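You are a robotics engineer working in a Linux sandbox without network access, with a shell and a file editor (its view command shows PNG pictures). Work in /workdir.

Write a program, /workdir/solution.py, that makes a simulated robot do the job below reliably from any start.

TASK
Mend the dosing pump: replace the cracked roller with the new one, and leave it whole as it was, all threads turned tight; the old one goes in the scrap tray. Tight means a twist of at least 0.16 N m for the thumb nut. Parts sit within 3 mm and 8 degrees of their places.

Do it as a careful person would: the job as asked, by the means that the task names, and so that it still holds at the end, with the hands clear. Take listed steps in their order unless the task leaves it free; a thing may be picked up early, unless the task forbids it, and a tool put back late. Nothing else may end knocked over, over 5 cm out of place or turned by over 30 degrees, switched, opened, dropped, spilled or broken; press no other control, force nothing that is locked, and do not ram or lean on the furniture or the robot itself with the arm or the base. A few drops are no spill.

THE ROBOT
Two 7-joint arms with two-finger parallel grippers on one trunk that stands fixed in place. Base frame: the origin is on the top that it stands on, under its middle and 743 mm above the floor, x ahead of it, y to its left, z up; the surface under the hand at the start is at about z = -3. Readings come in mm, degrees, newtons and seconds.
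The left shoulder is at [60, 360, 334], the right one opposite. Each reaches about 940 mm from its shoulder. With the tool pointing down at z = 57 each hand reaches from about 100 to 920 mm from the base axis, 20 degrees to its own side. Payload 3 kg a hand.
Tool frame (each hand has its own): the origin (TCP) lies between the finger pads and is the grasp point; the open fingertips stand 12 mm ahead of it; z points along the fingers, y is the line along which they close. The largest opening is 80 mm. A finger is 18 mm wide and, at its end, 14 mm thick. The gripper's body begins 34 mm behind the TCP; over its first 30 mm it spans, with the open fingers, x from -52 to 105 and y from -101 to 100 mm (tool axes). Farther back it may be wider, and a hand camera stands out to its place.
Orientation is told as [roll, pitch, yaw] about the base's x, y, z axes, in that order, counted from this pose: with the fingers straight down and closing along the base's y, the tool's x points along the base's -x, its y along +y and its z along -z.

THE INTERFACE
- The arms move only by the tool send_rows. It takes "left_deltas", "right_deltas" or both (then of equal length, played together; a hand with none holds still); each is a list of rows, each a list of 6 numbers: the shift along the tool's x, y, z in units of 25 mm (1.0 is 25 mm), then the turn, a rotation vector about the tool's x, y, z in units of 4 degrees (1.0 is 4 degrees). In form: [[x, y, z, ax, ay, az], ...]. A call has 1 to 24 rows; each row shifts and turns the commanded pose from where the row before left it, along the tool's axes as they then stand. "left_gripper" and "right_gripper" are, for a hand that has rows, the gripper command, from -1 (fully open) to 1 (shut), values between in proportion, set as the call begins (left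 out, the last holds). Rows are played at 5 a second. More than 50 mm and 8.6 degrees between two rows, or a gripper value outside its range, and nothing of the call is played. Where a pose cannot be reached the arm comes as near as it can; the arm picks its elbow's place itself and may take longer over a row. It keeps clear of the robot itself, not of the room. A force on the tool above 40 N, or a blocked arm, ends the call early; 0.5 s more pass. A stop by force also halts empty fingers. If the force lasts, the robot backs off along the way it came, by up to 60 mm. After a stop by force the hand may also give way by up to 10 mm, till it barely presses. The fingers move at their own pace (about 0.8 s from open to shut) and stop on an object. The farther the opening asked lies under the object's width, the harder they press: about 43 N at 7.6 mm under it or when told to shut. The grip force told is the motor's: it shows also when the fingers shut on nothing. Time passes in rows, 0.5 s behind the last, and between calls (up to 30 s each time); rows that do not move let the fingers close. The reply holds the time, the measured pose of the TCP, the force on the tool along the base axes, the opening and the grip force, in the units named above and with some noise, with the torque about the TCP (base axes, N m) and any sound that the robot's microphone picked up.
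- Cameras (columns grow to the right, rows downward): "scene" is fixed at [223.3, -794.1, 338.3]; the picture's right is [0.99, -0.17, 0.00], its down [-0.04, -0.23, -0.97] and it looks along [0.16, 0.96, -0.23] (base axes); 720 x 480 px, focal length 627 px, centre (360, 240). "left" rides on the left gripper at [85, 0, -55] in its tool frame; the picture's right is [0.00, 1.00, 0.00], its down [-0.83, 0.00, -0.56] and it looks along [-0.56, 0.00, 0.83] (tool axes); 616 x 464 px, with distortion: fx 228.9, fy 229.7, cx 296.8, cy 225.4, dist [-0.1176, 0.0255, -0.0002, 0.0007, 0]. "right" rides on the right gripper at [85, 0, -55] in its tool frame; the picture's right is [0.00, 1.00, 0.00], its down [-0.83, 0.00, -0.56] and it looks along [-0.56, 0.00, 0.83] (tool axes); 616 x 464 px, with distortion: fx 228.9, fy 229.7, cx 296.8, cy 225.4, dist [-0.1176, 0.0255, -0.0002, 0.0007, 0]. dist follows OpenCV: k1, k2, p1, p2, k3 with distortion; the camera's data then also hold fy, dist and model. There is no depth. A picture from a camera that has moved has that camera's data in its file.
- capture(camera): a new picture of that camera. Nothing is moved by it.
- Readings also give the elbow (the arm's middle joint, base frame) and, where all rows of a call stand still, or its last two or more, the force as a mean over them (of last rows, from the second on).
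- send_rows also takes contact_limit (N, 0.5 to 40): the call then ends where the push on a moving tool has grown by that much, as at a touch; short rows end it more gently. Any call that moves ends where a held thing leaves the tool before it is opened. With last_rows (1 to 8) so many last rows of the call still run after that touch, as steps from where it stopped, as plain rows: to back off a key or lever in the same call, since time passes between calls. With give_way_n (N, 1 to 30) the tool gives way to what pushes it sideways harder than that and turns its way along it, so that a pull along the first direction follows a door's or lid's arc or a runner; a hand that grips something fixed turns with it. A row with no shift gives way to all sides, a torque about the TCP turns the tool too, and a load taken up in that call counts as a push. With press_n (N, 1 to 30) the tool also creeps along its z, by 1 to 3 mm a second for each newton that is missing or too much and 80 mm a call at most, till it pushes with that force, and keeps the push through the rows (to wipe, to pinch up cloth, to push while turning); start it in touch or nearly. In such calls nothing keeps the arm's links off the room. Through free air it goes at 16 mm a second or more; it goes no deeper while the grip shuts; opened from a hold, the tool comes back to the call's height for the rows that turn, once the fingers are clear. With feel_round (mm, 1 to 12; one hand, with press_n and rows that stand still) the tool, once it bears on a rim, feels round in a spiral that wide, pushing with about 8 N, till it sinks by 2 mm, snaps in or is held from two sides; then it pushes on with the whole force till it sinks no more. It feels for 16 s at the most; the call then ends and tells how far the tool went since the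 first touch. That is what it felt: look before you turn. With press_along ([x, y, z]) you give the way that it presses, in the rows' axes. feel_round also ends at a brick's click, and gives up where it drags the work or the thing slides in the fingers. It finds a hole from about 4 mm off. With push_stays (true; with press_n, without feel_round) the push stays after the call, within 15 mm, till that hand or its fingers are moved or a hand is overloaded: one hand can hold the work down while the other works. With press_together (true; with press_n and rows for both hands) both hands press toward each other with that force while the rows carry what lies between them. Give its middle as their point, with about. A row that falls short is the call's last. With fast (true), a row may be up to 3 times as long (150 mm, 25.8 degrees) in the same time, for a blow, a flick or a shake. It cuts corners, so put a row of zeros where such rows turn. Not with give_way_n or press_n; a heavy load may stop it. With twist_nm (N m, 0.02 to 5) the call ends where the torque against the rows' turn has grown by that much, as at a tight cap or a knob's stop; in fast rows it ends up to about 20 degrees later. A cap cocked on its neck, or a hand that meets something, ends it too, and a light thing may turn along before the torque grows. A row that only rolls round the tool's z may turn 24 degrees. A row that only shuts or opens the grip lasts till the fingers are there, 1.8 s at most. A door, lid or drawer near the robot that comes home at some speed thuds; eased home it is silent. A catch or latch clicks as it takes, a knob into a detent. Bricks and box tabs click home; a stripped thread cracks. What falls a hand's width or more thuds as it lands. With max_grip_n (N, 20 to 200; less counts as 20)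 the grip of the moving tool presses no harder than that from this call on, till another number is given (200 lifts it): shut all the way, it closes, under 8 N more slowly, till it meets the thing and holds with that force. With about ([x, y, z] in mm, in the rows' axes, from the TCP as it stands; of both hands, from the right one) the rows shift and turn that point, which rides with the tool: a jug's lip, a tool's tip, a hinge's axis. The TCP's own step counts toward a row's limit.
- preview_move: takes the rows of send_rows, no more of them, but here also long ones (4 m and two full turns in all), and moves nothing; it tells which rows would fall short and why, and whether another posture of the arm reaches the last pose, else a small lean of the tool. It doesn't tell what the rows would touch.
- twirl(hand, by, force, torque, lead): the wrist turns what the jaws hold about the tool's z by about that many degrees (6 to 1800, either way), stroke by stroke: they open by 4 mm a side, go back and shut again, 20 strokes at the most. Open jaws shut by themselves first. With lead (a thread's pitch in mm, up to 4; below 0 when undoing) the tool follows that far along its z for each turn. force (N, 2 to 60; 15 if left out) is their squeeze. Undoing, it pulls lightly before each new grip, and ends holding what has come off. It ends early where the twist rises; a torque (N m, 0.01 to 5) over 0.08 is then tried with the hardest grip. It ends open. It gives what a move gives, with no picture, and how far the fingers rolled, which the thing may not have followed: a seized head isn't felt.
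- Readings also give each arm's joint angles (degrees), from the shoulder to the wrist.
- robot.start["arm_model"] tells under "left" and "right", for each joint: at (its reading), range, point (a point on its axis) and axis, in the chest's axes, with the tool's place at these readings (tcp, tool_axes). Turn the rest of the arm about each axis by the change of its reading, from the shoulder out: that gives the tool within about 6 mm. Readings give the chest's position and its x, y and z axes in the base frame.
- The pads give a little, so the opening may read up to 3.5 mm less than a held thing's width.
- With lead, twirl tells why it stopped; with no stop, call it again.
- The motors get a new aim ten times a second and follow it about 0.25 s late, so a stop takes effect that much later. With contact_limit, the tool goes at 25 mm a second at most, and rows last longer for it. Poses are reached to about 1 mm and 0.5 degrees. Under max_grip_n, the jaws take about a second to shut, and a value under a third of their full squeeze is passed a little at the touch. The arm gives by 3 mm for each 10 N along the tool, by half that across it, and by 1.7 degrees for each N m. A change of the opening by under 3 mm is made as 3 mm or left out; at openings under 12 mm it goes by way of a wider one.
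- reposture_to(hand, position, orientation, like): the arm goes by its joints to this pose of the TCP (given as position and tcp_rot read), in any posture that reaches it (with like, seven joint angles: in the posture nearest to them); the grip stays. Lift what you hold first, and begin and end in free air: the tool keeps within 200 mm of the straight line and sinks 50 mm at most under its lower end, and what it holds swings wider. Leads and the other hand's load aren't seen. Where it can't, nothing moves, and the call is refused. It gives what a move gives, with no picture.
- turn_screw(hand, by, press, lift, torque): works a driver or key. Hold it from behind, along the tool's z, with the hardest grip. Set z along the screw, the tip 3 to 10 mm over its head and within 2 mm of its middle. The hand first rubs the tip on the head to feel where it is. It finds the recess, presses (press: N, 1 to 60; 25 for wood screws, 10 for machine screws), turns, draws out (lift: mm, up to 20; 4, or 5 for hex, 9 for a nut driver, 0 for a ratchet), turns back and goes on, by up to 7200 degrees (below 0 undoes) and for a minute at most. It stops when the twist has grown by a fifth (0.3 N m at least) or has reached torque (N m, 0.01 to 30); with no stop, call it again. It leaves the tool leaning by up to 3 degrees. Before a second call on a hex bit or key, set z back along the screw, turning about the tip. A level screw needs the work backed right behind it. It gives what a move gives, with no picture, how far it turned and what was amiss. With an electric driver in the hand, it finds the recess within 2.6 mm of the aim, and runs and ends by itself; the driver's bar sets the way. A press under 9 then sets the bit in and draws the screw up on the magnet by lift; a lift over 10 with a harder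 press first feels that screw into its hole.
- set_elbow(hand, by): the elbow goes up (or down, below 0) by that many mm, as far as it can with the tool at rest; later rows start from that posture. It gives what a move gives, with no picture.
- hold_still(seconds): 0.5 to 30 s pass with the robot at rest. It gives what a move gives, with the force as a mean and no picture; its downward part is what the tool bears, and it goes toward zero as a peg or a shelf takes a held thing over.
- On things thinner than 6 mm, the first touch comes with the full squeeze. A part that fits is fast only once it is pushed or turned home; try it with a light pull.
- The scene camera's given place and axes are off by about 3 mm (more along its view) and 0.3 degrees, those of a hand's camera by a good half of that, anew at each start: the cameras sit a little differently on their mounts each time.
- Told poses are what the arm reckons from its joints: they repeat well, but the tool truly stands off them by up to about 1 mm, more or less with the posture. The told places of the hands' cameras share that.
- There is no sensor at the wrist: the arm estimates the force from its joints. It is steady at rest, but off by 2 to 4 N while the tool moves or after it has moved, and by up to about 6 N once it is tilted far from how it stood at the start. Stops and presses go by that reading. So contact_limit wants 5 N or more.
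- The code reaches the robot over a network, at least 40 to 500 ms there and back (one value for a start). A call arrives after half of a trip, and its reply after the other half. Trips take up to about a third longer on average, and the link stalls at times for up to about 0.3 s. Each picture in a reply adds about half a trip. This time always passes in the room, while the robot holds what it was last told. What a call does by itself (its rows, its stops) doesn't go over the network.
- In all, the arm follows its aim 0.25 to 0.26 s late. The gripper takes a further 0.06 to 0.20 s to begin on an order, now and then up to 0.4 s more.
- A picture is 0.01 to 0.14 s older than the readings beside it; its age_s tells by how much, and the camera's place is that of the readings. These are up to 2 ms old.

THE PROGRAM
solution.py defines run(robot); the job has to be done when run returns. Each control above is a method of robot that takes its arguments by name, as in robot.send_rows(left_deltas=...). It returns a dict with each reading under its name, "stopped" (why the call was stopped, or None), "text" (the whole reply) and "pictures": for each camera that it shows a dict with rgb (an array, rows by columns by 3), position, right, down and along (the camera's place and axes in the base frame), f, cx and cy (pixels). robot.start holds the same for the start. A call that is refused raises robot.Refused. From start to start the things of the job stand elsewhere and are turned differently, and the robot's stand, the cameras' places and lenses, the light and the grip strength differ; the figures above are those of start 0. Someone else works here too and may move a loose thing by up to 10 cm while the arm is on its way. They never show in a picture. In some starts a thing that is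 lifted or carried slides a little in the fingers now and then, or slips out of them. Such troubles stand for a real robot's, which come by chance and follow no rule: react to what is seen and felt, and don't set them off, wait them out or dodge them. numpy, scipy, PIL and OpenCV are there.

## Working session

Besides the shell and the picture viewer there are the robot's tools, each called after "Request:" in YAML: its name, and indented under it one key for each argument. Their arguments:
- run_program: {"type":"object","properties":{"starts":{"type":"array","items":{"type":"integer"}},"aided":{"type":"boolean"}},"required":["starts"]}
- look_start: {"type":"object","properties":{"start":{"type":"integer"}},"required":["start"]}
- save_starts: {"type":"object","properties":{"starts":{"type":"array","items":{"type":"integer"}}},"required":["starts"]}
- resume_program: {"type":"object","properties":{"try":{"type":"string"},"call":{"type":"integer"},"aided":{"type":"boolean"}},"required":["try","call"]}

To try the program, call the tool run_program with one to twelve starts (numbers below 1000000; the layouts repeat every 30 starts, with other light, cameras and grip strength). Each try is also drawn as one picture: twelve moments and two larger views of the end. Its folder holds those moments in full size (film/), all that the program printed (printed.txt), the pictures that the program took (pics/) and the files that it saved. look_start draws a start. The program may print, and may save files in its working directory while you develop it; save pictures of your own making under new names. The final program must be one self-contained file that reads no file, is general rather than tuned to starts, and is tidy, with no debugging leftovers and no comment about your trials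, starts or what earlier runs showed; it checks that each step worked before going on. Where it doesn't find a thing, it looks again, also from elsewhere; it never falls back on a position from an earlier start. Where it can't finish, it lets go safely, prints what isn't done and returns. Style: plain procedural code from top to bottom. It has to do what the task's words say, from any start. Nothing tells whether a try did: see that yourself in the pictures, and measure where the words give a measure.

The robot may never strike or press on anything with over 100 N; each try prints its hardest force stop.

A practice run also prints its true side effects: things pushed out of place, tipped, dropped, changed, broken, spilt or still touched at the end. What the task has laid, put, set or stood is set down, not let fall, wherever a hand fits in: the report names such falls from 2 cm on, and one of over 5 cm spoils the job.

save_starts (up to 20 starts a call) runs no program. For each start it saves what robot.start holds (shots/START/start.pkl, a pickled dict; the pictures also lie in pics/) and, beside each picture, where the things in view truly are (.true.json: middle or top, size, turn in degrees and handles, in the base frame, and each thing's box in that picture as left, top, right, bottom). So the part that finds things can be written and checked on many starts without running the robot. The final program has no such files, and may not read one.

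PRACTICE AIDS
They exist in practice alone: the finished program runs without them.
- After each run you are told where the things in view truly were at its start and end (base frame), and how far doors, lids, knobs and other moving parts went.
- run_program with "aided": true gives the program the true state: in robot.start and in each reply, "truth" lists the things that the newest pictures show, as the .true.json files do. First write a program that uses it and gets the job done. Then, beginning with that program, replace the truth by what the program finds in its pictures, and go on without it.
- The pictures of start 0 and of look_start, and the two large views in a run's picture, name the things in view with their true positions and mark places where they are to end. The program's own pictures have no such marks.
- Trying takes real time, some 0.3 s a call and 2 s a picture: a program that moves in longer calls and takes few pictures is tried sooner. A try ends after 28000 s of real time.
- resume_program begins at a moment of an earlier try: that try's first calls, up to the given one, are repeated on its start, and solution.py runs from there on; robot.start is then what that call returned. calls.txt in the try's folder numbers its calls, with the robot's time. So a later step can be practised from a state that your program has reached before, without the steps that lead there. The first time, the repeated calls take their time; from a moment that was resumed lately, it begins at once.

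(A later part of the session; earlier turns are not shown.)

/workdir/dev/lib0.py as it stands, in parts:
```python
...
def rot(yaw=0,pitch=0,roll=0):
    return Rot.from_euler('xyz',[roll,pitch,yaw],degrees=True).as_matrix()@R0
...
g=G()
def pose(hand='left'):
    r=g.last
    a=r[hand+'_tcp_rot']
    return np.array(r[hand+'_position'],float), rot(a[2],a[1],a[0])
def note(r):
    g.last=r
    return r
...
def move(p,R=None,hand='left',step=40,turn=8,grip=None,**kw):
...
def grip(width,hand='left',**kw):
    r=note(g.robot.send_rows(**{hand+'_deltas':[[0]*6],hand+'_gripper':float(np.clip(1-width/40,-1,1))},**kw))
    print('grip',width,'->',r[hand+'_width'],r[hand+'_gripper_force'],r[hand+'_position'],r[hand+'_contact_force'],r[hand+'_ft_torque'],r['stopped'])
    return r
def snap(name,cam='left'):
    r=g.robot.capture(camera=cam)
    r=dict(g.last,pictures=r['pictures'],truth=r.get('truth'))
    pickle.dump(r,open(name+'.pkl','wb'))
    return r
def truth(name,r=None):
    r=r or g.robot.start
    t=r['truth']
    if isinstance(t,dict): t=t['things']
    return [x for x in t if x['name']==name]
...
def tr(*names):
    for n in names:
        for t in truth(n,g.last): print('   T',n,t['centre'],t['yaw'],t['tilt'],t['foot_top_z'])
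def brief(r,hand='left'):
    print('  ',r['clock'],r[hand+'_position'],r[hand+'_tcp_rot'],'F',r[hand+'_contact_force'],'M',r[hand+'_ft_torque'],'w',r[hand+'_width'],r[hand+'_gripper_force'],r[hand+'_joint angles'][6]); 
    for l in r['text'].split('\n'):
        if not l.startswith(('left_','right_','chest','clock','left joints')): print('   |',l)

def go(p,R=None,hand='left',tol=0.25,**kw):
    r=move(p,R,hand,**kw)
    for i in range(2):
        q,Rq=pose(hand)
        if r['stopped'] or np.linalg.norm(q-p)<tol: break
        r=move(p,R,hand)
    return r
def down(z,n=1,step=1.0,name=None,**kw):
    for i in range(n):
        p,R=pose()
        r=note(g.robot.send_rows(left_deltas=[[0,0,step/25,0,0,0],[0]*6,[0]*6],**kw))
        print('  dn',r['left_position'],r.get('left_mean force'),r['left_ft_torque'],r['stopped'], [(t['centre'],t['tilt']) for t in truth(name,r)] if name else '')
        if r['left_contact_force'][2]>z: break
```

Request:
resume_program:
  try: "runs/009_start0"
  call: 122
  aided: true

```text
start 0: the program ran to its end; ended at 526 s after 63 calls; force stops 0; side effects: none; picture: runs/010_start0/film.png
truly, at the start (base frame, mm): new roller middle [164.0, 62.0, 8.0], turned -17.0 degrees; pump roller middle [370.0, 84.0, 61.0], turned -94.0 degrees; pump roller middle [373.0, 116.0, 61.0], turned -94.0 degrees; rotor plate middle [358.0, 101.0, 79.0], turned -94.0 degrees; thumb nut middle [362.0, 101.0, 93.0], turned -94.0 degrees; pump cover middle [362.0, 101.0, 86.0], turned -94.0 degrees; cracked roller middle [344.0, 102.0, 61.0], turned -94.0 degrees; scrap top [341.0, -178.0, 1.0], turned -97.0 degrees; leaflet middle [631.0, 137.0, 132.0], turned -78.0 degrees; scrap tray middle [341.0, -178.0, 10.0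], turned -97.0 degrees
truly, at the end (base frame, mm): new roller middle [344.0, 102.0, 61.0], turned -20.0 degrees; pump roller middle [370.0, 84.0, 61.0], turned -94.0 degrees; pump roller middle [373.0, 116.0, 61.0], turned -94.0 degrees; rotor plate middle [358.0, 101.0, 79.0], turned -94.0 degrees; thumb nut middle [362.0, 101.0, 98.0], turned -79.0 degrees; pump cover middle [333.0, -59.0, 36.0], turned -94.0 degrees; cracked roller middle [341.0, -177.0, 12.0], turned -97.0 degrees; scrap top [341.0, -178.0, 1.0], turned -97.0 degrees; leaflet middle [631.0, 137.0, 132.0], turned -78.0 degrees; scrap tray middle [341.0, -178.0, 10.0], turned -97.0 degrees
0. ] F [-0.9, 0.6, -0.9] w 40.4 0.2 None t 428.9 []
move left [290. 231. 130.] err [-0.6 -0.5  0. ] [-0.2  0.1 -0.1] F [-1.9, -0.1, 1.5] w 40.4 0.0 None t 431.0 []
move left [290. 231.  40.] err [-0.1  0.8 -0.3] [0.  0.1 0.4] F [0.5, 0.4, 0.2] w 40.4 0.0 None t 432.4 []
move left [290. 231.  40.] err [ 0.1 -0.5  0.1] [ 0.   0.1 -0.3] F [0.3, 0.7, 0.1] w 40.4 0.1 None t 433.5 []
move left [290. 231.  40.] err [0.1 0.8 0.2] [-0.  -0.4  0.3] F [-0.4, 0.5, 0.0] w 40.4 0.0 None t 434.6 []
move left [290. 231.  11.] err [0.2 0.4 1. ] [ 0.  -0.1 -0.1] F [0.4, 1.2, 0.4] w 40.4 0.1 None t 438.4 []
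grip 0 -> 27.8 42.4 [290.2, 231.3, 12.0] [0.3, 1.3, 0.4] [-0.28, 0.17, 0.02] None
move left [290. 231. 130.] err [-0.3 -0.1 -0.3] [0.  0.1 0. ] F [-0.6, -0.4, -0.4] w 27.8 42.4 None t 442.0 []
move left [362 101 130] err [ 0.2 -0.5 -0.4] [-0.2 -0.1 -0.1] F [-0.7, 0.3, -0.6] w 27.8 42.7 None t 444.6 []
move left [362 101 113] err [-0.5  0.1 -0.4] [ 0.4  0.1 -0.2] F [-0.2, 0.2, -0.5] w 27.8 43.1 None t 446.3 []
move left [362 101 113] err [0.8 0.1 1. ] [-0.1  0.2 -0.1] F [0.2, -0.3, -0.6] w 27.8 43.1 None t 447.4 []
move left [362 101 113] err [-0.4  0.2 -0.5] [-0.1  0.2  0.3] F [-0.2, -0.6, -0.6] w 27.8 43.2 None t 448.4 []
  dn [361.6, 101.2, 112.5] [-0.18, -0.59, -0.6] [-0.19, -0.04, -0.06] None [([362.0, 102.0, 105.0], 1)]
  dn [361.8, 101.1, 111.4] [0.04, -0.36, -0.13] [-0.14, 0.0, 0.1] None [([362.0, 102.0, 104.0], 1)]
  dn [361.8, 100.8, 110.3] [0.3, -2.91, 0.03] [-0.02, 0.01, -0.08] None [([362.0, 101.0, 103.0], 1)]
  dn [361.8, 100.8, 110.3] [0.37, -3.09, -0.08] [0.0, 0.02, -0.08] None [([362.0, 101.0, 103.0], 1)]
  dn [361.3, 100.2, 109.0] [-0.1, -4.79, -1.14] [-0.15, 0.01, -0.1] None [([362.0, 101.0, 101.0], 0)]
  dn [361.3, 100.2, 108.9] [-0.19, -4.11, -0.62] [-0.15, -0.01, -0.11] None [([362.0, 101.0, 101.0], 0)]
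  dn [361.3, 100.2, 108.9] [-1.1, -3.87, 2.31] [-0.14, -0.02, -0.11] None [([362.0, 101.0, 101.0], 0)]
  dn [361.3, 100.2, 108.9] [-1.12, -3.8, 2.25] [-0.15, -0.01, -0.1] None [([362.0, 101.0, 101.0], 0)]
  dn [361.3, 100.3, 108.9] [-2.1, -3.55, 5.16] [-0.16, 0.0, -0.1] None [([362.0, 101.0, 101.0], 0)]
  dn [361.3, 100.2, 108.9] [-2.89, -3.38, 8.11] [-0.11, 0.01, -0.1] None [([362.0, 101.0, 101.0], 0)]
   525.3 [363.0, 100.0, 106.2] [-0.1, 0.2, 145.6] F [-1.3, 0.1, 0.7] M [-0.16, -0.14, 0.01] w 44.1 0.0 -184.3
   | stops so far: 1, the hardest at 40 N
   | fingers rolled: 930.0
   | strokes: 6
   T thumb nut [362.0, 101.0, 98.0] -79.0 0 [90.0, 105.0]
```

```bash
cd /workdir; head -34 runs/010_start0/printed.txt | cut -c1-200;  cat runs/010_start0/calls.txt | tail -2; cat dev/lib0.py > solution.py; cat >> solution.py <<'E'
def run(robot):
    g.robot=robot; note(robot.hold_still(seconds=0.5))
    for i in range(4):
        r=note(robot.twirl(hand='left',by=1800,force=15,torque=0.25,lead=1.25)); brief(r); tr('thumb nut')
        if r['stopped']: break
    snap('a0')
    p,R=pose()
    print(r)
E
```

```text
move left [361.2 231.6 130. ] err [-0.1  0.  -0.4] [-0.2 -0.2 -0.5] F [0.5, 1.2, 0.4] w 32.2 0.1 None t 381.6 []
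move left [361.2 231.6  40. ] err [0.1 0.4 0.5] [0.2 0.1 0.1] F [-1.5, 0.1, 0.9] w 32.2 0.1 None t 383.2 []
move left [361.2 231.6  40. ] err [-0.3 -0.8 -0.9] [0.1 0.  0.2] F [-1.4, 0.4, 0.8] w 32.2 0.1 None t 384.3 []
move left [361.2 231.6  40. ] err [0.1 0.2 0.4] [0.1 0.  0.2] F [-1.5, 0.3, 0.5] w 32.2 0.0 None t 385.4 []
move left [361.2 231.6  15.5] err [0.  0.6 0. ] [ 0.1  0.  -0.3] F [0.7, -0.1, 0.2] w 32.2 0.0 None t 388.9 []
grip 0 -> 20.4 42.6 [361.2, 232.1, 15.5] [0.8, -0.3, 0.5] [0.01, -0.04, -0.06] None
move left [361.2 231.6 130. ] err [-0.4  1.   0.2] [-0.3 -0.   0.1] F [0.3, 0.5, -0.1] w 20.4 43.2 None t 392.4 []
move left [362 101 130] err [-0.2 -1.6  0. ] [-0.   0.1 -0.1] F [-0.5, -1.8, -0.4] w 20.4 42.6 None t 394.1 []
move left [362 101 116] err [0.1 0.8 0.4] [-0.1  0.  -0. ] F [-2.5, -0.5, -0.4] w 20.4 43.8 None t 395.7 []
move left [362 101 116] err [ 0.1  0.6 -0.4] [ 0.4 -0.  -0. ] F [-3.5, -1.2, 0.0] w 20.4 43.0 None t 396.8 []
move left [362 101 116] err [ 0.  -0.6  0. ] [-0.2 -0.4  0. ] F [-3.4, -1.2, -0.5] w 20.4 43.4 None t 397.9 []
  dn [362.0, 100.7, 114.5] [-3.23, -1.26, -0.39] [-0.07, -0.29, -0.04] None [([358.0, 100.0, 104.0], 1)]
  dn [362.3, 100.9, 113.0] [-2.92, -0.64, -0.71] [-0.08, -0.3, -0.06] None [([358.0, 100.0, 102.0], 1)]
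  dn [362.0, 100.9, 112.0] [-3.01, -1.13, -0.39] [0.0, -0.27, -0.11] None [([358.0, 100.0, 101.0], 1)]
  dn [362.0, 100.7, 110.4] [-3.11, -0.59, -0.25] [-0.13, -0.41, 0.05] None [([358.0, 100.0, 100.0], 1)]
  dn [362.0, 101.1, 108.5] [-2.83, -0.07, -0.34] [-0.07, -0.46, 0.05] None [([358.0, 100.0, 98.0], 0)]
  dn [361.9, 100.8, 107.5] [-2.81, -0.24, -0.61] [-0.13, -0.47, 0.01] None [([358.0, 100.0, 97.0], 0)]
  dn [362.1, 101.0, 105.6] [-3.04, 0.38, -0.59] [-0.12, -0.42, -0.06] None [([358.0, 100.0, 95.0], 0)]
  dn [362.0, 101.1, 104.3] [-3.4, 0.46, -0.66] [-0.07, -0.52, -0.16] None [([358.0, 100.0, 94.0], 0)]
  dn [361.9, 100.8, 103.0] [-3.69, 0.34, 0.15] [-0.17, -0.44, -0.15] None [([358.0, 100.0, 92.0], 0)]
  dn [362.1, 100.9, 101.6] [-3.52, 0.4, -0.21] [-0.11, -0.41, -0.18] None [([358.0, 100.0, 91.0], 0)]
  dn [362.0, 100.8, 99.6] [-3.63, 2.54, 0.39] [-0.11, -0.48, -0.09] None [([358.0, 100.0, 89.0], 0)]
  dn [362.1, 101.1, 98.2] [-3.74, 2.81, 0.5] [-0.22, -0.44, -0.09] None [([358.0, 100.0, 87.0], 0)]
  dn [362.1, 100.9, 97.0] [-3.21, 3.55, 0.24] [-0.18, -0.49, -0.13] None [([358.0, 100.0, 86.0], 0)]
  dn [362.0, 101.2, 95.2] [-3.31, 0.59, -0.64] [-0.17, -0.35, -0.08] None [([358.0, 101.0, 84.0], 0)]
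  dn [362.1, 101.0, 93.7] [-3.13, 3.32, 0.23] [-0.19, -0.34, -0.07] None [([358.0, 100.0, 83.0], 0)]
  dn [362.0, 101.0, 92.3] [-3.79, 1.9, 0.12] [-0.41, -0.31, -0.11] None [([358.0, 101.0, 81.0], 1)]
  dn [362.1, 100.9, 90.9] [-2.95, 4.71, 0.89] [-0.37, -0.35, -0.13] None [([358.0, 101.0, 80.0], 1)]
  dn [362.1, 101.1, 90.3] [-3.76, 5.2, 3.1] [-0.3, -0.35, -0.15] None [([358.0, 101.0, 79.0], 1)]
grip 40 -> 40.4 0.1 [362.0, 101.1, 90.2] [-3.7, 0.9, 0.2] [-0.33, -0.36, -0.12] None
   T rotor plate [358.0, 101.0, 79.0] -94.0 0 [72.0, 87.0]
move left [362 101 130] err [ 0.6 -0.5 -1.1] [-0.1  0.  -0. ] F [-0.9, 0.6, -0.9] w 40.4 0.2 None t 428.9 []
move left [290. 231. 130.] err [-0.6 -0.5  0. ] [-0.2  0.1 -0.1] F [-1.9, -0.1, 1.5] w 40.4 0.0 None t 431.0 []
move left [290. 231.  40.] err [-0.1  0.8 -0.3] [0.  0.1 0.4] F [0.5, 0.4, 0.2] w 40.4 0.0 None t 432.4 []
184 525.3 s twirl
185 525.6 s capture
```

Request:
resume_program:
  try: "runs/010_start0"
  call: 185
  aided: true

```text
start 0: the program ran to its end; ended at 650 s after 4 calls; force stops 0; side effects: none; picture: runs/011_start0/film.png
truly, at the start (base frame, mm): new roller middle [164.0, 62.0, 8.0], turned -17.0 degrees; pump roller middle [370.0, 84.0, 61.0], turned -94.0 degrees; pump roller middle [373.0, 116.0, 61.0], turned -94.0 degrees; rotor plate middle [358.0, 101.0, 79.0], turned -94.0 degrees; thumb nut middle [362.0, 101.0, 93.0], turned -94.0 degrees; pump cover middle [362.0, 101.0, 86.0], turned -94.0 degrees; cracked roller middle [344.0, 102.0, 61.0], turned -94.0 degrees; scrap top [341.0, -178.0, 1.0], turned -97.0 degrees; leaflet middle [631.0, 137.0, 132.0], turned -78.0 degrees; scrap tray middle [341.0, -178.0, 10.0], turned -97.0 degrees
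truly, at the end (base frame, mm): new roller middle [344.0, 102.0, 61.0], turned -20.0 degrees; pump roller middle [370.0, 84.0, 61.0], turned -94.0 degrees; pump roller middle [373.0, 116.0, 61.0], turned -94.0 degrees; rotor plate middle [358.0, 101.0, 79.0], turned -94.0 degrees; thumb nut middle [362.0, 101.0, 93.0], turned -99.0 degrees; pump cover middle [333.0, -59.0, 36.0], turned -94.0 degrees; cracked roller middle [341.0, -177.0, 12.0], turned -97.0 degrees; scrap top [341.0, -178.0, 1.0], turned -97.0 degrees; leaflet middle [631.0, 137.0, 132.0], turned -78.0 degrees; scrap tray middle [341.0, -178.0, 10.0], turned -97.0 degrees
\nchest position: [-0.1, 0.0, 333.8]\nchest axes: [[1.0, 0.0, 0.0], [0.0, 1.0, 0.0], [0.0, 0.0, 1.0]]\nstops so far: 1, the hardest at 40 N\nfingers rolled: 540.0\nstrokes: 6\nstopped: the twist at the wrist rose to the torque asked for', 'clock': 649.1, 'left_position': [362.6, 100.4, 100.6], 'left_tcp_rot': [0.4, -0.6, -55.6], 'left_contact_force': [-0.9, -0.6, 1.8], 'left_mean force': [-0.93, -0.57, 1.79], 'left_ft_torque': [-0.14, -0.24, 0.08], 'left_width': 44.1, 'left_gripper_force': 0.1, 'left_joint angles': [-54.6, -26.4, 105.4, 152.6, 54.7, 31.1, -53.2], 'left_elbow': [31.9, 183.9, 606.9], 'right_position': [400.5, -449.8, 380.0], 'right_tcp_rot': [0.0, 0.1, 0.0], 'right_contact_force': [1.2, 1.3, 2.1], 'right_mean force': [1.47, 1.16, 2.33], 'right_ft_torque': [-0.25, 0.25, 0.11], 'right_width': 80.0, 'right_gripper_force': 0.1, 'right_joint angles': [3.6, -38.7, -15.4, 146.2, -10.1, 71.8, -5.3], 'right_elbow': [-73.9, -390.0, 630.0], 'chest position': [-0.1, 0.0, 333.8], 'chest axes': [[1.0, 0.0, 0.0], [0.0, 1.0, 0.0], [0.0, 0.0, 1.0]], 'stops so far': '1, the hardest at 40 N', 'fingers rolled': 540.0, 'strokes': 6, 'truth':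 [{'name': 'new roller', 'centre': [344.0, 102.0, 61.0], 'size': [20.0, 20.0, 22.0], 'yaw': -20.0, 'tilt': 0, 'foot_top_z': [50.0, 72.0]}, {'name': 'pump roller', 'centre': [370.0, 84.0, 61.0], 'size': [20.0, 20.0, 22.0], 'yaw': -94.0, 'tilt': 0, 'foot_top_z': [50.0, 72.0]}, {'name': 'pump roller', 'centre': [373.0, 116.0, 61.0], 'size': [20.0, 20.0, 22.0], 'yaw': -94.0, 'tilt': 0, 'foot_top_z': [50.0, 72.0]}, {'name': 'rotor plate', 'centre': [358.0, 101.0, 79.0], 'size': [47.0, 43.0, 15.0], 'yaw': -94.0, 'tilt': 0, 'foot_top_z': [72.0, 87.0]}, {'name': 'thumb nut', 'centre': [362.0, 101.0, 93.0], 'size': [29.0, 29.0, 15.0], 'yaw': -99.0, 'tilt': 0, 'foot_top_z': [85.0, 100.0]}, {'name': 'pump cover', 'centre': [333.0, -59.0, 36.0], 'size': [90.0, 90.0, 78.0], 'yaw': -94.0, 'tilt': 0, 'foot_top_z': [-3.0, 76.0]}, {'name': 'cracked roller', 'centre': [341.0, -177.0, 12.0], 'size': [20.0, 20.0, 22.0], 'yaw': -97.0, 'tilt': 0, 'foot_top_z': [1.0, 23.0]}, {'name': 'scrap', 'top': [341.0, -178.0, 1.0], 'size': [110.0, 91.0], 'yaw': -97.0}, {'name': 'leaflet', 'centre': [631.0, 137.0, 132.0], 'size': [427.0, 196.0, 270.0], 'yaw': -78.0, 'tilt': 0, 'foot_top_z': [-3.0, 267.0]}, {'name': 'scrap tray', 'centre': [341.0, -178.0, 10.0], 'size': [116.0, 97.0, 26.0], 'yaw': -97.0, 'tilt': 0, 'foot_top_z': [-3.0, 24.0]}], 'pictures': {}}
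```

```bash
cd /workdir; head -12 runs/011_start0/printed.txt | cut -c1-200;  cat runs/011_start0/calls.txt | tail -2; cat dev/lib0.py > solution.py; cat >> solution.py <<'E'
def run(robot):
    g.robot=robot; note(robot.hold_still(seconds=0.5))
    grip(0)
    r=note(robot.hold_still(seconds=2)); brief(r)
    for sgn,n in ((-1,12),(1,30),(-1,4)):
      for i in range(n):
        r=note(robot.send_rows(left_deltas=[[0,0,0,0,0,sgn*0.25],[0]*6,[0]*6]))
        print(sgn,r['left_tcp_rot'][2],r['left_ft_torque'][2],[t['yaw'] for t in truth('thumb nut',r)],r['stopped'],r.get('sound'))
        if 'crack' in r['text']: print(r['text'])
    grip(45)
    for tq in (0.2,0.3,0.4,0.6,0.9):
        r=note(robot.twirl(hand='left',by=90,force=15,torque=tq,lead=1.25)); print(tq); brief(r); tr('thumb nut')
E
```

```text
   590.6 [362.7, 100.5, 103.3] [0.1, 1.0, 135.1] F [0.5, 0.5, 1.1] M [-0.28, -0.07, -0.07] w 44.1 0.1 -196.2
   | stops so far: 1, the hardest at 40 N
   | fingers rolled: 910.0
   | strokes: 6
   T thumb nut [362.0, 101.0, 95.0] 90.0 0 [87.0, 102.0]
   649.1 [362.6, 100.4, 100.6] [0.4, -0.6, -55.6] F [-0.9, -0.6, 1.8] M [-0.14, -0.24, 0.08] w 44.1 0.1 -53.2
   | stops so far: 1, the hardest at 40 N
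   | fingers rolled: 540.0
   | strokes: 6
   | stopped: the twist at the wrist rose to the torque asked for
   T thumb nut [362.0, 101.0, 93.0] -99.0 0 [85.0, 100.0]
{'stopped': 'the twist at the wrist rose to the torque asked for', 'text': 'clock: 649.1\nleft_position: [362.6, 100.4, 100.6]\nleft_tcp_rot: [0.4, -0.6, -55.6]\nleft_contact_force: [-0.9, -0.6, 1.8]\
188 649.1 s twirl
189 649.5 s capture
```

Request:
resume_program:
  try: "runs/011_start0"
  call: 189
  aided: true

```text
start 0: the program ran to its end; ended at 806 s after 55 calls; force stops 0; side effects: none; picture: runs/012_start0/film.png
truly, at the start (base frame, mm): new roller middle [164.0, 62.0, 8.0], turned -17.0 degrees; pump roller middle [370.0, 84.0, 61.0], turned -94.0 degrees; pump roller middle [373.0, 116.0, 61.0], turned -94.0 degrees; rotor plate middle [358.0, 101.0, 79.0], turned -94.0 degrees; thumb nut middle [362.0, 101.0, 93.0], turned -94.0 degrees; pump cover middle [362.0, 101.0, 86.0], turned -94.0 degrees; cracked roller middle [344.0, 102.0, 61.0], turned -94.0 degrees; scrap top [341.0, -178.0, 1.0], turned -97.0 degrees; leaflet middle [631.0, 137.0, 132.0], turned -78.0 degrees; scrap tray middle [341.0, -178.0, 10.0], turned -97.0 degrees
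truly, at the end (base frame, mm): new roller middle [344.0, 102.0, 61.0], turned -20.0 degrees; pump roller middle [370.0, 84.0, 61.0], turned -94.0 degrees; pump roller middle [373.0, 116.0, 61.0], turned -94.0 degrees; rotor plate middle [358.0, 101.0, 79.0], turned -94.0 degrees; thumb nut middle [362.0, 101.0, 93.0], turned -99.0 degrees; pump cover middle [333.0, -59.0, 36.0], turned -94.0 degrees; cracked roller middle [341.0, -177.0, 12.0], turned -97.0 degrees; scrap top [341.0, -178.0, 1.0], turned -97.0 degrees; leaflet middle [631.0, 137.0, 132.0], turned -78.0 degrees; scrap tray middle [341.0, -178.0, 10.0], turned -97.0 degrees
] None None
1 -44.4 0.11 [-90.0] None None
1 -45.4 0.19 [-91.0] None None
1 -46.4 0.28 [-92.0] None None
1 -47.4 0.32 [-92.0] None None
1 -48.4 0.3 [-93.0] None None
1 -49.3 0.26 [-94.0] None None
1 -50.5 0.26 [-95.0] None None
1 -51.1 0.31 [-95.0] None None
1 -52.5 0.32 [-97.0] None None
1 -53.2 0.29 [-97.0] None None
1 -54.6 0.26 [-98.0] None None
1 -55.1 0.29 [-99.0] None None
1 -56.2 0.47 [-99.0] None None
1 -56.9 0.46 [-99.0] None None
1 -57.9 0.58 [-99.0] None None
1 -58.9 0.56 [-99.0] None None
1 -60.1 0.48 [-99.0] None None
1 -60.8 0.43 [-99.0] None None
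1 -62.0 0.34 [-99.0] None None
1 -63.0 0.42 [-99.0] None None
1 -64.1 0.42 [-99.0] None None
1 -64.9 0.4 [-99.0] None None
1 -66.3 0.38 [-99.0] None None
1 -67.3 0.47 [-99.0] None None
1 -68.3 0.33 [-99.0] None None
1 -69.3 0.34 [-99.0] None None
1 -70.4 0.3 [-99.0] None None
1 -71.5 0.31 [-99.0] None None
1 -72.5 0.1 [-99.0] None None
1 -73.6 0.24 [-99.0] None None
-1 -73.4 -0.22 [-99.0] None None
-1 -72.4 -0.32 [-98.0] None None
-1 -71.3 -0.3 [-97.0] None None
-1 -70.4 -0.32 [-96.0] None None
grip 45 -> 45.4 0.1 [362.7, 99.8, 101.0] [-2.3, 0.2, -0.4] [-0.13, -0.29, 0.0] None
0.2
   738.6 [362.8, 99.7, 101.0] [0.2, -0.4, -82.2] F [-1.0, 0.7, -0.5] M [-0.12, -0.18, -0.03] w 45.1 0.1 -74.7
   | stops so far: 1, the hardest at 40 N
   | fingers rolled: 2.0
   | strokes: 2
   | stopped: the twist at the wrist rose to the torque asked for
   T thumb nut [362.0, 101.0, 93.0] -99.0 0 [85.0, 100.0]
0.3
   749.4 [362.2, 99.9, 100.9] [0.3, 0.3, -172.3] F [-1.4, 1.5, -1.4] M [-0.32, -0.21, 0.0] w 44.2 0.0 -149.9
   | stops so far: 1, the hardest at 40 N
   | fingers rolled: 90.0
   | strokes: 2
   T thumb nut [362.0, 101.0, 93.0] -99.0 0 [85.0, 100.0]
0.4
   765.9 [362.5, 100.2, 101.0] [0.3, 0.2, 157.6] F [-0.7, 0.4, -2.0] M [-0.26, 0.03, -0.07] w 44.1 0.0 -177.7
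   | stops so far: 1, the hardest at 40 N
   | fingers rolled: 90.0
   | strokes: 2
   T thumb nut [362.0, 101.0, 93.0] -99.0 0 [85.0, 100.0]
0.6
   789.9 [363.0, 100.1, 100.9] [0.1, -0.3, -172.6] F [-1.4, 0.4, 1.2] M [-0.19, -0.21, -0.13] w 44.1 0.2 -152.2
   | stops so far: 1, the hardest at 40 N
   | fingers rolled: 90.0
   | strokes: 2
   T thumb nut [362.0, 101.0, 93.0] -99.0 0 [85.0, 100.0]
0.9
   805.5 [363.5, 100.9, 100.7] [0.4, -0.2, 157.4] F [-0.1, 0.1, -2.0] M [-0.15, 0.14, -0.04] w 44.1 0.0 -178.9
   | stops so far: 1, the hardest at 40 N
   | fingers rolled: 90.0
   | strokes: 2
   T thumb nut [362.0, 101.0, 93.0] -99.0 0 [85.0, 100.0]
```

```bash
cd /workdir; cat runs/012_start0/printed.txt | cut -c1-160
```

```text
grip 0 -> 27.8 42.9 [362.5, 100.2, 100.8] [-0.8, -0.5, 2.1] [-0.15, -0.19, 0.09] None
   655.2 [362.5, 100.2, 100.8] [0.3, -0.7, -55.6] F [-0.6, -0.7, 1.8] M [-0.18, -0.15, 0.1] w 27.8 43.2 -53.3
   | stops so far: 1, the hardest at 40 N
-1 -55.4 -0.09 [-99.0] None None
-1 -54.4 -0.12 [-99.0] None None
-1 -53.3 -0.08 [-98.0] None None
-1 -52.4 -0.14 [-97.0] None None
-1 -51.3 -0.1 [-96.0] None None
-1 -50.4 -0.07 [-96.0] None None
-1 -49.3 -0.12 [-95.0] None None
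-1 -48.4 -0.17 [-94.0] None None
-1 -47.5 -0.24 [-93.0] None None
-1 -46.4 -0.25 [-92.0] None None
-1 -45.2 -0.28 [-91.0] None None
-1 -44.3 -0.31 [-90.0] None None
1 -44.4 0.11 [-90.0] None None
1 -45.4 0.19 [-91.0] None None
1 -46.4 0.28 [-92.0] None None
1 -47.4 0.32 [-92.0] None None
1 -48.4 0.3 [-93.0] None None
1 -49.3 0.26 [-94.0] None None
1 -50.5 0.26 [-95.0] None None
1 -51.1 0.31 [-95.0] None None
1 -52.5 0.32 [-97.0] None None
1 -53.2 0.29 [-97.0] None None
1 -54.6 0.26 [-98.0] None None
1 -55.1 0.29 [-99.0] None None
1 -56.2 0.47 [-99.0] None None
1 -56.9 0.46 [-99.0] None None
1 -57.9 0.58 [-99.0] None None
1 -58.9 0.56 [-99.0] None None
1 -60.1 0.48 [-99.0] None None
1 -60.8 0.43 [-99.0] None None
1 -62.0 0.34 [-99.0] None None
1 -63.0 0.42 [-99.0] None None
1 -64.1 0.42 [-99.0] None None
1 -64.9 0.4 [-99.0] None None
1 -66.3 0.38 [-99.0] None None
1 -67.3 0.47 [-99.0] None None
1 -68.3 0.33 [-99.0] None None
1 -69.3 0.34 [-99.0] None None
1 -70.4 0.3 [-99.0] None None
1 -71.5 0.31 [-99.0] None None
1 -72.5 0.1 [-99.0] None None
1 -73.6 0.24 [-99.0] None None
-1 -73.4 -0.22 [-99.0] None None
-1 -72.4 -0.32 [-98.0] None None
-1 -71.3 -0.3 [-97.0] None None
-1 -70.4 -0.32 [-96.0] None None
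grip 45 -> 45.4 0.1 [362.7, 99.8, 101.0] [-2.3, 0.2, -0.4] [-0.13, -0.29, 0.0] None
0.2
   738.6 [362.8, 99.7, 101.0] [0.2, -0.4, -82.2] F [-1.0, 0.7, -0.5] M [-0.12, -0.18, -0.03] w 45.1 0.1 -74.7
   | stops so far: 1, the hardest at 40 N
   | fingers rolled: 2.0
   | strokes: 2
   | stopped: the twist at the wrist rose to the torque asked for
   T thumb nut [362.0, 101.0, 93.0] -99.0 0 [85.0, 100.0]
0.3
   749.4 [362.2, 99.9, 100.9] [0.3, 0.3, -172.3] F [-1.4, 1.5, -1.4] M [-0.32, -0.21, 0.0] w 44.2 0.0 -149.9
   | stops so far: 1, the hardest at 40 N
   | fingers rolled: 90.0
   | strokes: 2
   T thumb nut [362.0, 101.0, 93.0] -99.0 0 [85.0, 100.0]
0.4
   765.9 [362.5, 100.2, 101.0] [0.3, 0.2, 157.6] F [-0.7, 0.4, -2.0] M [-0.26, 0.03, -0.07] w 44.1 0.0 -177.7
   | stops so far: 1, the hardest at 40 N
   | fingers rolled: 90.0
   | strokes: 2
   T thumb nut [362.0, 101.0, 93.0] -99.0 0 [85.0, 100.0]
0.6
   789.9 [363.0, 100.1, 100.9] [0.1, -0.3, -172.6] F [-1.4, 0.4, 1.2] M [-0.19, -0.21, -0.13] w 44.1 0.2 -152.2
   | stops so far: 1, the hardest at 40 N
   | fingers rolled: 90.0
   | strokes: 2
   T thumb nut [362.0, 101.0, 93.0] -99.0 0 [85.0, 100.0]
0.9
   805.5 [363.5, 100.9, 100.7] [0.4, -0.2, 157.4] F [-0.1, 0.1, -2.0] M [-0.15, 0.14, -0.04] w 44.1 0.0 -178.9
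   | stops so far: 1, the hardest at 40 N
   | fingers rolled: 90.0
   | strokes: 2
   T thumb nut [362.0, 101.0, 93.0] -99.0 0 [85.0, 100.0]
```

```bash
cd /workdir; cat dev/lib0.py > solution.py; cat >> solution.py <<'E'
def run(robot):
    g.robot=robot; note(robot.hold_still(seconds=0.5))
    out=[]
    for sgn,n in ((-1,12),(1,30),(-1,4)):
      for i in range(n):
        r=note(robot.send_rows(left_deltas=[[0,0,0,0,0,sgn*0.25],[0]*6,[0]*6]))
        out.append((r['left_tcp_rot'][2],r['left_ft_torque'][2]))
    print(out)
    move([362,101,160],rot(0))
    t=truth('pump cover',g.last)[0]; c=t['centre']
    move([c[0],c[1],160]); snap('a0')
    move([c[0],c[1],70],step=10); grip(0)
    move([c[0],c[1],190],step=20)
    move([362,101,190],step=20)
    move([363.5,101,140],step=10); snap('a1')
    down(10,16,1.5,'pump cover'); snap('a2')
    grip(50); tr('pump cover')
    move([362,101,200]); snap('a3')
E
```

```text
(no output)
```

Request:
resume_program:
  try: "runs/011_start0"
  call: 189
  aided: true

```text
start 0: the program ran to its end; ended at 765 s after 76 calls; force stops 0; side effects: none; picture: runs/013_start0/film.png
truly, at the start (base frame, mm): new roller middle [164.0, 62.0, 8.0], turned -17.0 degrees; pump roller middle [370.0, 84.0, 61.0], turned -94.0 degrees; pump roller middle [373.0, 116.0, 61.0], turned -94.0 degrees; rotor plate middle [358.0, 101.0, 79.0], turned -94.0 degrees; thumb nut middle [362.0, 101.0, 93.0], turned -94.0 degrees; pump cover middle [362.0, 101.0, 86.0], turned -94.0 degrees; cracked roller middle [344.0, 102.0, 61.0], turned -94.0 degrees; scrap top [341.0, -178.0, 1.0], turned -97.0 degrees; leaflet middle [631.0, 137.0, 132.0], turned -78.0 degrees; scrap tray middle [341.0, -178.0, 10.0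], turned -97.0 degrees
truly, at the end (base frame, mm): new roller middle [344.0, 102.0, 61.0], turned -20.0 degrees; pump roller middle [370.0, 84.0, 61.0], turned -94.0 degrees; pump roller middle [373.0, 116.0, 61.0], turned -94.0 degrees; rotor plate middle [358.0, 101.0, 79.0], turned -94.0 degrees; thumb nut middle [362.0, 101.0, 93.0], turned -99.0 degrees; pump cover middle [362.0, 101.0, 87.0], turned -97.0 degrees; cracked roller middle [341.0, -177.0, 12.0], turned -97.0 degrees; scrap top [341.0, -178.0, 1.0], turned -97.0 degrees; leaflet middle [631.0, 137.0, 132.0], turned -78.0 degrees; scrap tray middle [341.0, -178.0, 10.0], turned -97.0 degrees
 [333. -59. 160.] err [-0.3  0.  -1.7] [0.4 0.  0. ] F [-0.5, -0.7, 1.2] w 44.1 0.0 None t 724.0 []
move left [333. -59.  70.] err [0.2 1.1 0.5] [-0.2  0.1  0. ] F [0.4, 1.3, 1.1] w 44.1 0.0 None t 727.2 []
grip 0 -> 27.9 42.9 [333.0, -58.1, 70.7] [0.4, 1.4, 1.1] [-0.28, 0.01, 0.1] None
move left [333. -59. 190.] err [ 0.1 -0.9  0.2] [-0.   0.1  0.1] F [-1.4, 0.2, -1.3] w 27.8 43.1 None t 731.1 []
move left [362 101 190] err [-0.1  0.2  0.4] [ 0.  -0.1 -0.1] F [-1.8, 0.5, -2.6] w 27.8 43.2 None t 733.8 []
move left [363.5 101.  140. ] err [0.8 0.1 0. ] [0.  0.  0.1] F [-1.3, 0.5, -1.1] w 27.8 42.5 None t 735.9 []
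  dn [364.1, 101.1, 138.5] [-1.26, 0.79, -1.55] [-0.33, -0.14, 0.03] None [([364.0, 102.0, 105.0], 0)]
  dn [363.9, 101.3, 137.3] [-0.91, 1.09, -1.89] [-0.33, -0.03, 0.09] None [([363.0, 102.0, 103.0], 0)]
  dn [363.9, 101.2, 135.2] [-0.79, 1.34, -1.29] [-0.38, -0.16, 0.12] None [([363.0, 102.0, 101.0], 0)]
  dn [363.9, 101.2, 134.0] [-0.32, 1.46, -1.56] [-0.38, -0.05, 0.06] None [([363.0, 102.0, 100.0], 0)]
  dn [364.1, 101.3, 132.5] [-0.41, 1.98, -1.31] [-0.37, -0.04, 0.07] None [([363.0, 102.0, 98.0], 0)]
  dn [364.0, 101.5, 130.9] [-0.67, 2.3, -0.72] [-0.33, -0.1, 0.0] None [([363.0, 102.0, 97.0], 0)]
  dn [363.8, 101.3, 129.7] [-1.16, 1.66, 0.08] [-0.37, 0.0, 0.06] None [([363.0, 102.0, 96.0], 0)]
  dn [364.0, 101.1, 128.3] [-1.16, 1.87, -0.81] [-0.37, -0.02, 0.04] None [([363.0, 102.0, 94.0], 0)]
  dn [363.8, 101.6, 126.9] [-2.0, 0.23, -0.33] [-0.61, 0.08, 0.04] None [([363.0, 102.0, 93.0], 1)]
  dn [363.9, 101.3, 124.8] [-1.94, 0.98, -0.28] [-0.43, -0.19, 0.14] None [([363.0, 102.0, 91.0], 0)]
  dn [363.9, 101.1, 123.7] [-1.5, 1.93, -0.19] [-0.35, -0.08, 0.03] None [([363.0, 102.0, 90.0], 0)]
  dn [363.8, 100.8, 121.9] [-0.7, 0.77, -0.04] [-0.36, -0.14, 0.01] None [([363.0, 101.0, 88.0], 1)]
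  dn [363.6, 101.0, 120.9] [-1.36, -0.4, 1.05] [-0.44, -0.17, 0.04] None [([363.0, 102.0, 87.0], 1)]
  dn [363.8, 100.9, 120.7] [-2.78, -0.71, 6.29] [-0.38, -0.18, 0.04] None [([363.0, 101.0, 87.0], 0)]
  dn [364.0, 100.7, 120.4] [-4.08, -0.45, 9.75] [-0.34, -0.19, 0.02] None [([363.0, 101.0, 87.0], 1)]
  dn [364.3, 100.8, 120.3] [-4.42, 0.13, 12.73] [-0.38, -0.12, 0.09] None [([363.0, 101.0, 86.0], 1)]
grip 50 -> 49.8 0.0 [364.0, 100.8, 120.8] [-0.6, 2.1, 0.3] [-0.24, -0.26, -0.01] None
   T pump cover [362.0, 101.0, 87.0] -97.0 0 [48.0, 126.0]
move left [362 101 200] err [-0.5 -0.1 -4.6] [ 0.4 -0.2 -0. ] F [-0.8, -0.5, 0.0] w 49.8 0.1 None t 764.4 []
```

```bash
cd /workdir; head -3 runs/013_start0/printed.txt
```

```text
[(-54.8, 0.03), (-53.8, -0.04), (-52.8, -0.01), (-51.8, 0.04), (-50.8, 0.03), (-49.8, -0.03), (-48.8, 0.0), (-47.8, 0.07), (-46.8, 0.11), (-45.8, 0.13), (-44.8, 0.2), (-43.9, 0.11), (-44.9, 0.15), (-45.9, 0.13), (-46.8, 0.08), (-47.8, 0.08), (-48.8, 0.09), (-49.8, 0.01), (-50.8, 0.05), (-51.8, 0.04), (-52.8, 0.07), (-53.8, 0.12), (-54.8, 0.07), (-55.8, 0.04), (-56.8, 0.12), (-57.8, -0.01), (-58.8, 0.01), (-59.8, -0.08), (-60.8, -0.06), (-61.8, 0.02), (-62.8, -0.03), (-63.8, -0.02), (-64.8, -0.07), (-65.8, -0.08), (-66.8, -0.1), (-67.8, 0.0), (-68.8, -0.01), (-69.8, -0.03), (-70.8, 0.09), (-71.8, 0.08), (-72.8, 0.06), (-73.8, 0.04), (-72.8, 0.08), (-72.0, -0.07), (-71.0, -0.03), (-70.0, 0.01)]
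move left [362 101 160] err [-0.4 -0.5  0.2] [-0.2 -0.   0.2] F [-0.9, 0.4, -0.7] w 44.1 0.1 None t 722.1 []
move left [333. -59. 160.] err [-0.3  0.  -1.7] [0.4 0.  0. ] F [-0.5, -0.7, 1.2] w 44.1 0.0 None t 724.0 []
```

```bash
cd /workdir; cat dev/lib0.py > solution.py; cat >> solution.py <<'E'
def run(robot):
    g.robot=robot; note(robot.start)
    c=np.array(truth('thumb nut')[0]['centre']); top=truth('pump cover')[0]['foot_top_z'][1]
    move([400,-450,380],hand='right')
    move([330,150,330],rot(0))
    move([c[0],c[1],160],rot(0),grip=-0.2)
    go([c[0],c[1],top-5],rot(0),step=10)
    grip(0); 
    down(15,6,0.7,'pump cover')
    down(100,12,-1.2,'pump cover')
    for dx in (0,1.5,3):
        move([c[0],c[1],top+15],rot(0))
        go([c[0]+dx,c[1],top+10],rot(0))
        down(20,18,1.2,'pump cover'); tr('pump cover')
        grip(45); tr('pump cover')
        snap('a%d'%dx)
        go([c[0],c[1],top-5],rot(0)); grip(0)
E
```

```text
(no output)
```

Request:
run_program:
  starts: [0]
  aided: true

```text
start 0: the program ran to its end; ended at 155 s after 108 calls; force stops 0; side effects: dp cover is still touched; picture: runs/014_start0/film.png
truly, at the start (base frame, mm): new roller middle [164.0, 62.0, 8.0], turned -17.0 degrees; pump roller middle [370.0, 84.0, 61.0], turned -94.0 degrees; pump roller middle [373.0, 116.0, 61.0], turned -94.0 degrees; rotor plate middle [358.0, 101.0, 79.0], turned -94.0 degrees; thumb nut middle [362.0, 101.0, 93.0], turned -94.0 degrees; pump cover middle [362.0, 101.0, 86.0], turned -94.0 degrees; cracked roller middle [344.0, 102.0, 61.0], turned -94.0 degrees; scrap top [341.0, -178.0, 1.0], turned -97.0 degrees; leaflet middle [631.0, 137.0, 132.0], turned -78.0 degrees; scrap tray middle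 [341.0, -178.0, 10.0], turned -97.0 degrees
truly, at the end (base frame, mm): new roller middle [164.0, 62.0, 8.0], turned -17.0 degrees; pump roller middle [370.0, 84.0, 61.0], turned -94.0 degrees; pump roller middle [373.0, 116.0, 61.0], turned -94.0 degrees; rotor plate middle [358.0, 101.0, 79.0], turned -94.0 degrees; thumb nut middle [362.0, 101.0, 93.0], turned -94.0 degrees; pump cover middle [362.0, 101.0, 86.0], turned -94.0 degrees; cracked roller middle [344.0, 102.0, 61.0], turned -94.0 degrees; scrap top [341.0, -178.0, 1.0], turned -97.0 degrees; leaflet middle [631.0, 137.0, 132.0], turned -78.0 degrees; scrap tray middle [341.0, -178.0, 10.0], turned -97.0 degrees
  -0.4 -0.3] F [-0.3, -0.9, -0.4] w 27.9 43.0 None t 120.2 []
  dn [364.7, 101.0, 133.5] [0.05, -1.14, -0.4] [0.12, 0.09, -0.11] None [([364.0, 101.0, 100.0], 1)]
  dn [364.5, 100.8, 131.9] [-0.01, -1.49, -0.61] [0.07, 0.14, -0.07] None [([364.0, 101.0, 98.0], 1)]
  dn [365.5, 100.7, 131.3] [-0.42, -1.77, -0.69] [0.05, -0.01, -0.13] None [([365.0, 101.0, 98.0], 1)]
  dn [365.5, 100.7, 131.0] [-0.23, -2.27, 2.35] [0.17, 0.07, -0.09] None [([365.0, 101.0, 98.0], 1)]
  dn [365.8, 100.5, 130.8] [-0.12, -2.32, 5.25] [0.3, 0.16, -0.2] None [([365.0, 101.0, 97.0], 0)]
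  dn [365.9, 100.2, 130.7] [1.12, -2.33, 7.37] [0.4, 0.13, -0.23] None [([365.0, 101.0, 97.0], 0)]
  dn [366.5, 100.3, 130.4] [1.67, -3.76, 8.99] [0.21, 0.11, -0.13] None [([366.0, 101.0, 97.0], 1)]
  dn [367.2, 99.8, 129.7] [2.57, -2.14, 10.34] [0.25, 0.16, -0.11] None [([366.0, 100.0, 96.0], 1)]
  dn [367.5, 99.9, 129.6] [2.99, -3.26, 11.76] [0.2, 0.18, -0.13] None [([366.0, 100.0, 96.0], 2)]
  dn [367.5, 99.8, 129.5] [4.44, -3.76, 13.94] [0.24, 0.14, -0.16] None [([366.0, 100.0, 96.0], 2)]
  dn [365.0, 101.2, 121.7] [-0.42, -0.33, -0.8] [-0.22, -0.01, -0.06] None [([363.0, 101.0, 88.0], 2)]
  dn [365.1, 101.1, 121.2] [-0.44, 0.02, 1.58] [-0.29, -0.08, -0.09] None [([364.0, 101.0, 88.0], 2)]
  dn [365.0, 100.7, 120.5] [-0.89, 0.29, 3.5] [-0.29, -0.09, -0.1] None [([364.0, 101.0, 87.0], 2)]
  dn [365.1, 100.5, 120.4] [-1.5, 0.51, 5.0] [-0.21, -0.12, -0.1] None [([364.0, 101.0, 87.0], 2)]
  dn [365.0, 100.3, 120.1] [-2.23, 0.66, 7.47] [-0.1, -0.09, -0.07] None [([364.0, 101.0, 87.0], 2)]
  dn [365.0, 100.5, 120.0] [-4.2, -0.08, 11.09] [-0.15, -0.05, -0.11] None [([364.0, 101.0, 87.0], 2)]
  dn [365.0, 100.2, 120.0] [-4.63, 2.3, 14.36] [-0.03, -0.08, 0.04] None [([364.0, 101.0, 87.0], 1)]
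  dn [365.1, 100.3, 119.9] [-6.52, 1.58, 17.67] [-0.1, -0.11, -0.01] None [([364.0, 101.0, 86.0], 1)]
   T pump cover [364.0, 101.0, 86.0] -94.0 1 [46.0, 127.0]
grip 45 -> 44.8 0.1 [364.5, 100.4, 121.0] [-0.1, 0.8, -0.3] [-0.15, 0.02, -0.15] None
   T pump cover [362.0, 101.0, 87.0] -94.0 0 [48.0, 126.0]
move left [362. 101. 120.] err [ 3.1 -0.6 -1.4] [-0.1  0.  -0.3] F [0.6, 1.0, 15.5] w 44.8 0.0 None t 151.3 []
move left [362. 101. 120.] err [ 1.4  0.4 -1.3] [-0.1 -0.1  0.1] F [6.4, -0.7, 10.6] w 44.7 0.1 None t 152.4 []
move left [362. 101. 120.] err [-0.6  0.2 -1.3] [-0.1 -0.1  0.1] F [6.1, 0.9, 8.1] w 44.8 0.5 None t 153.5 []
grip 0 -> 27.8 43.2 [360.4, 100.4, 118.7] [0.5, -1.2, 9.7] [-0.25, -0.12, -0.17] None
```

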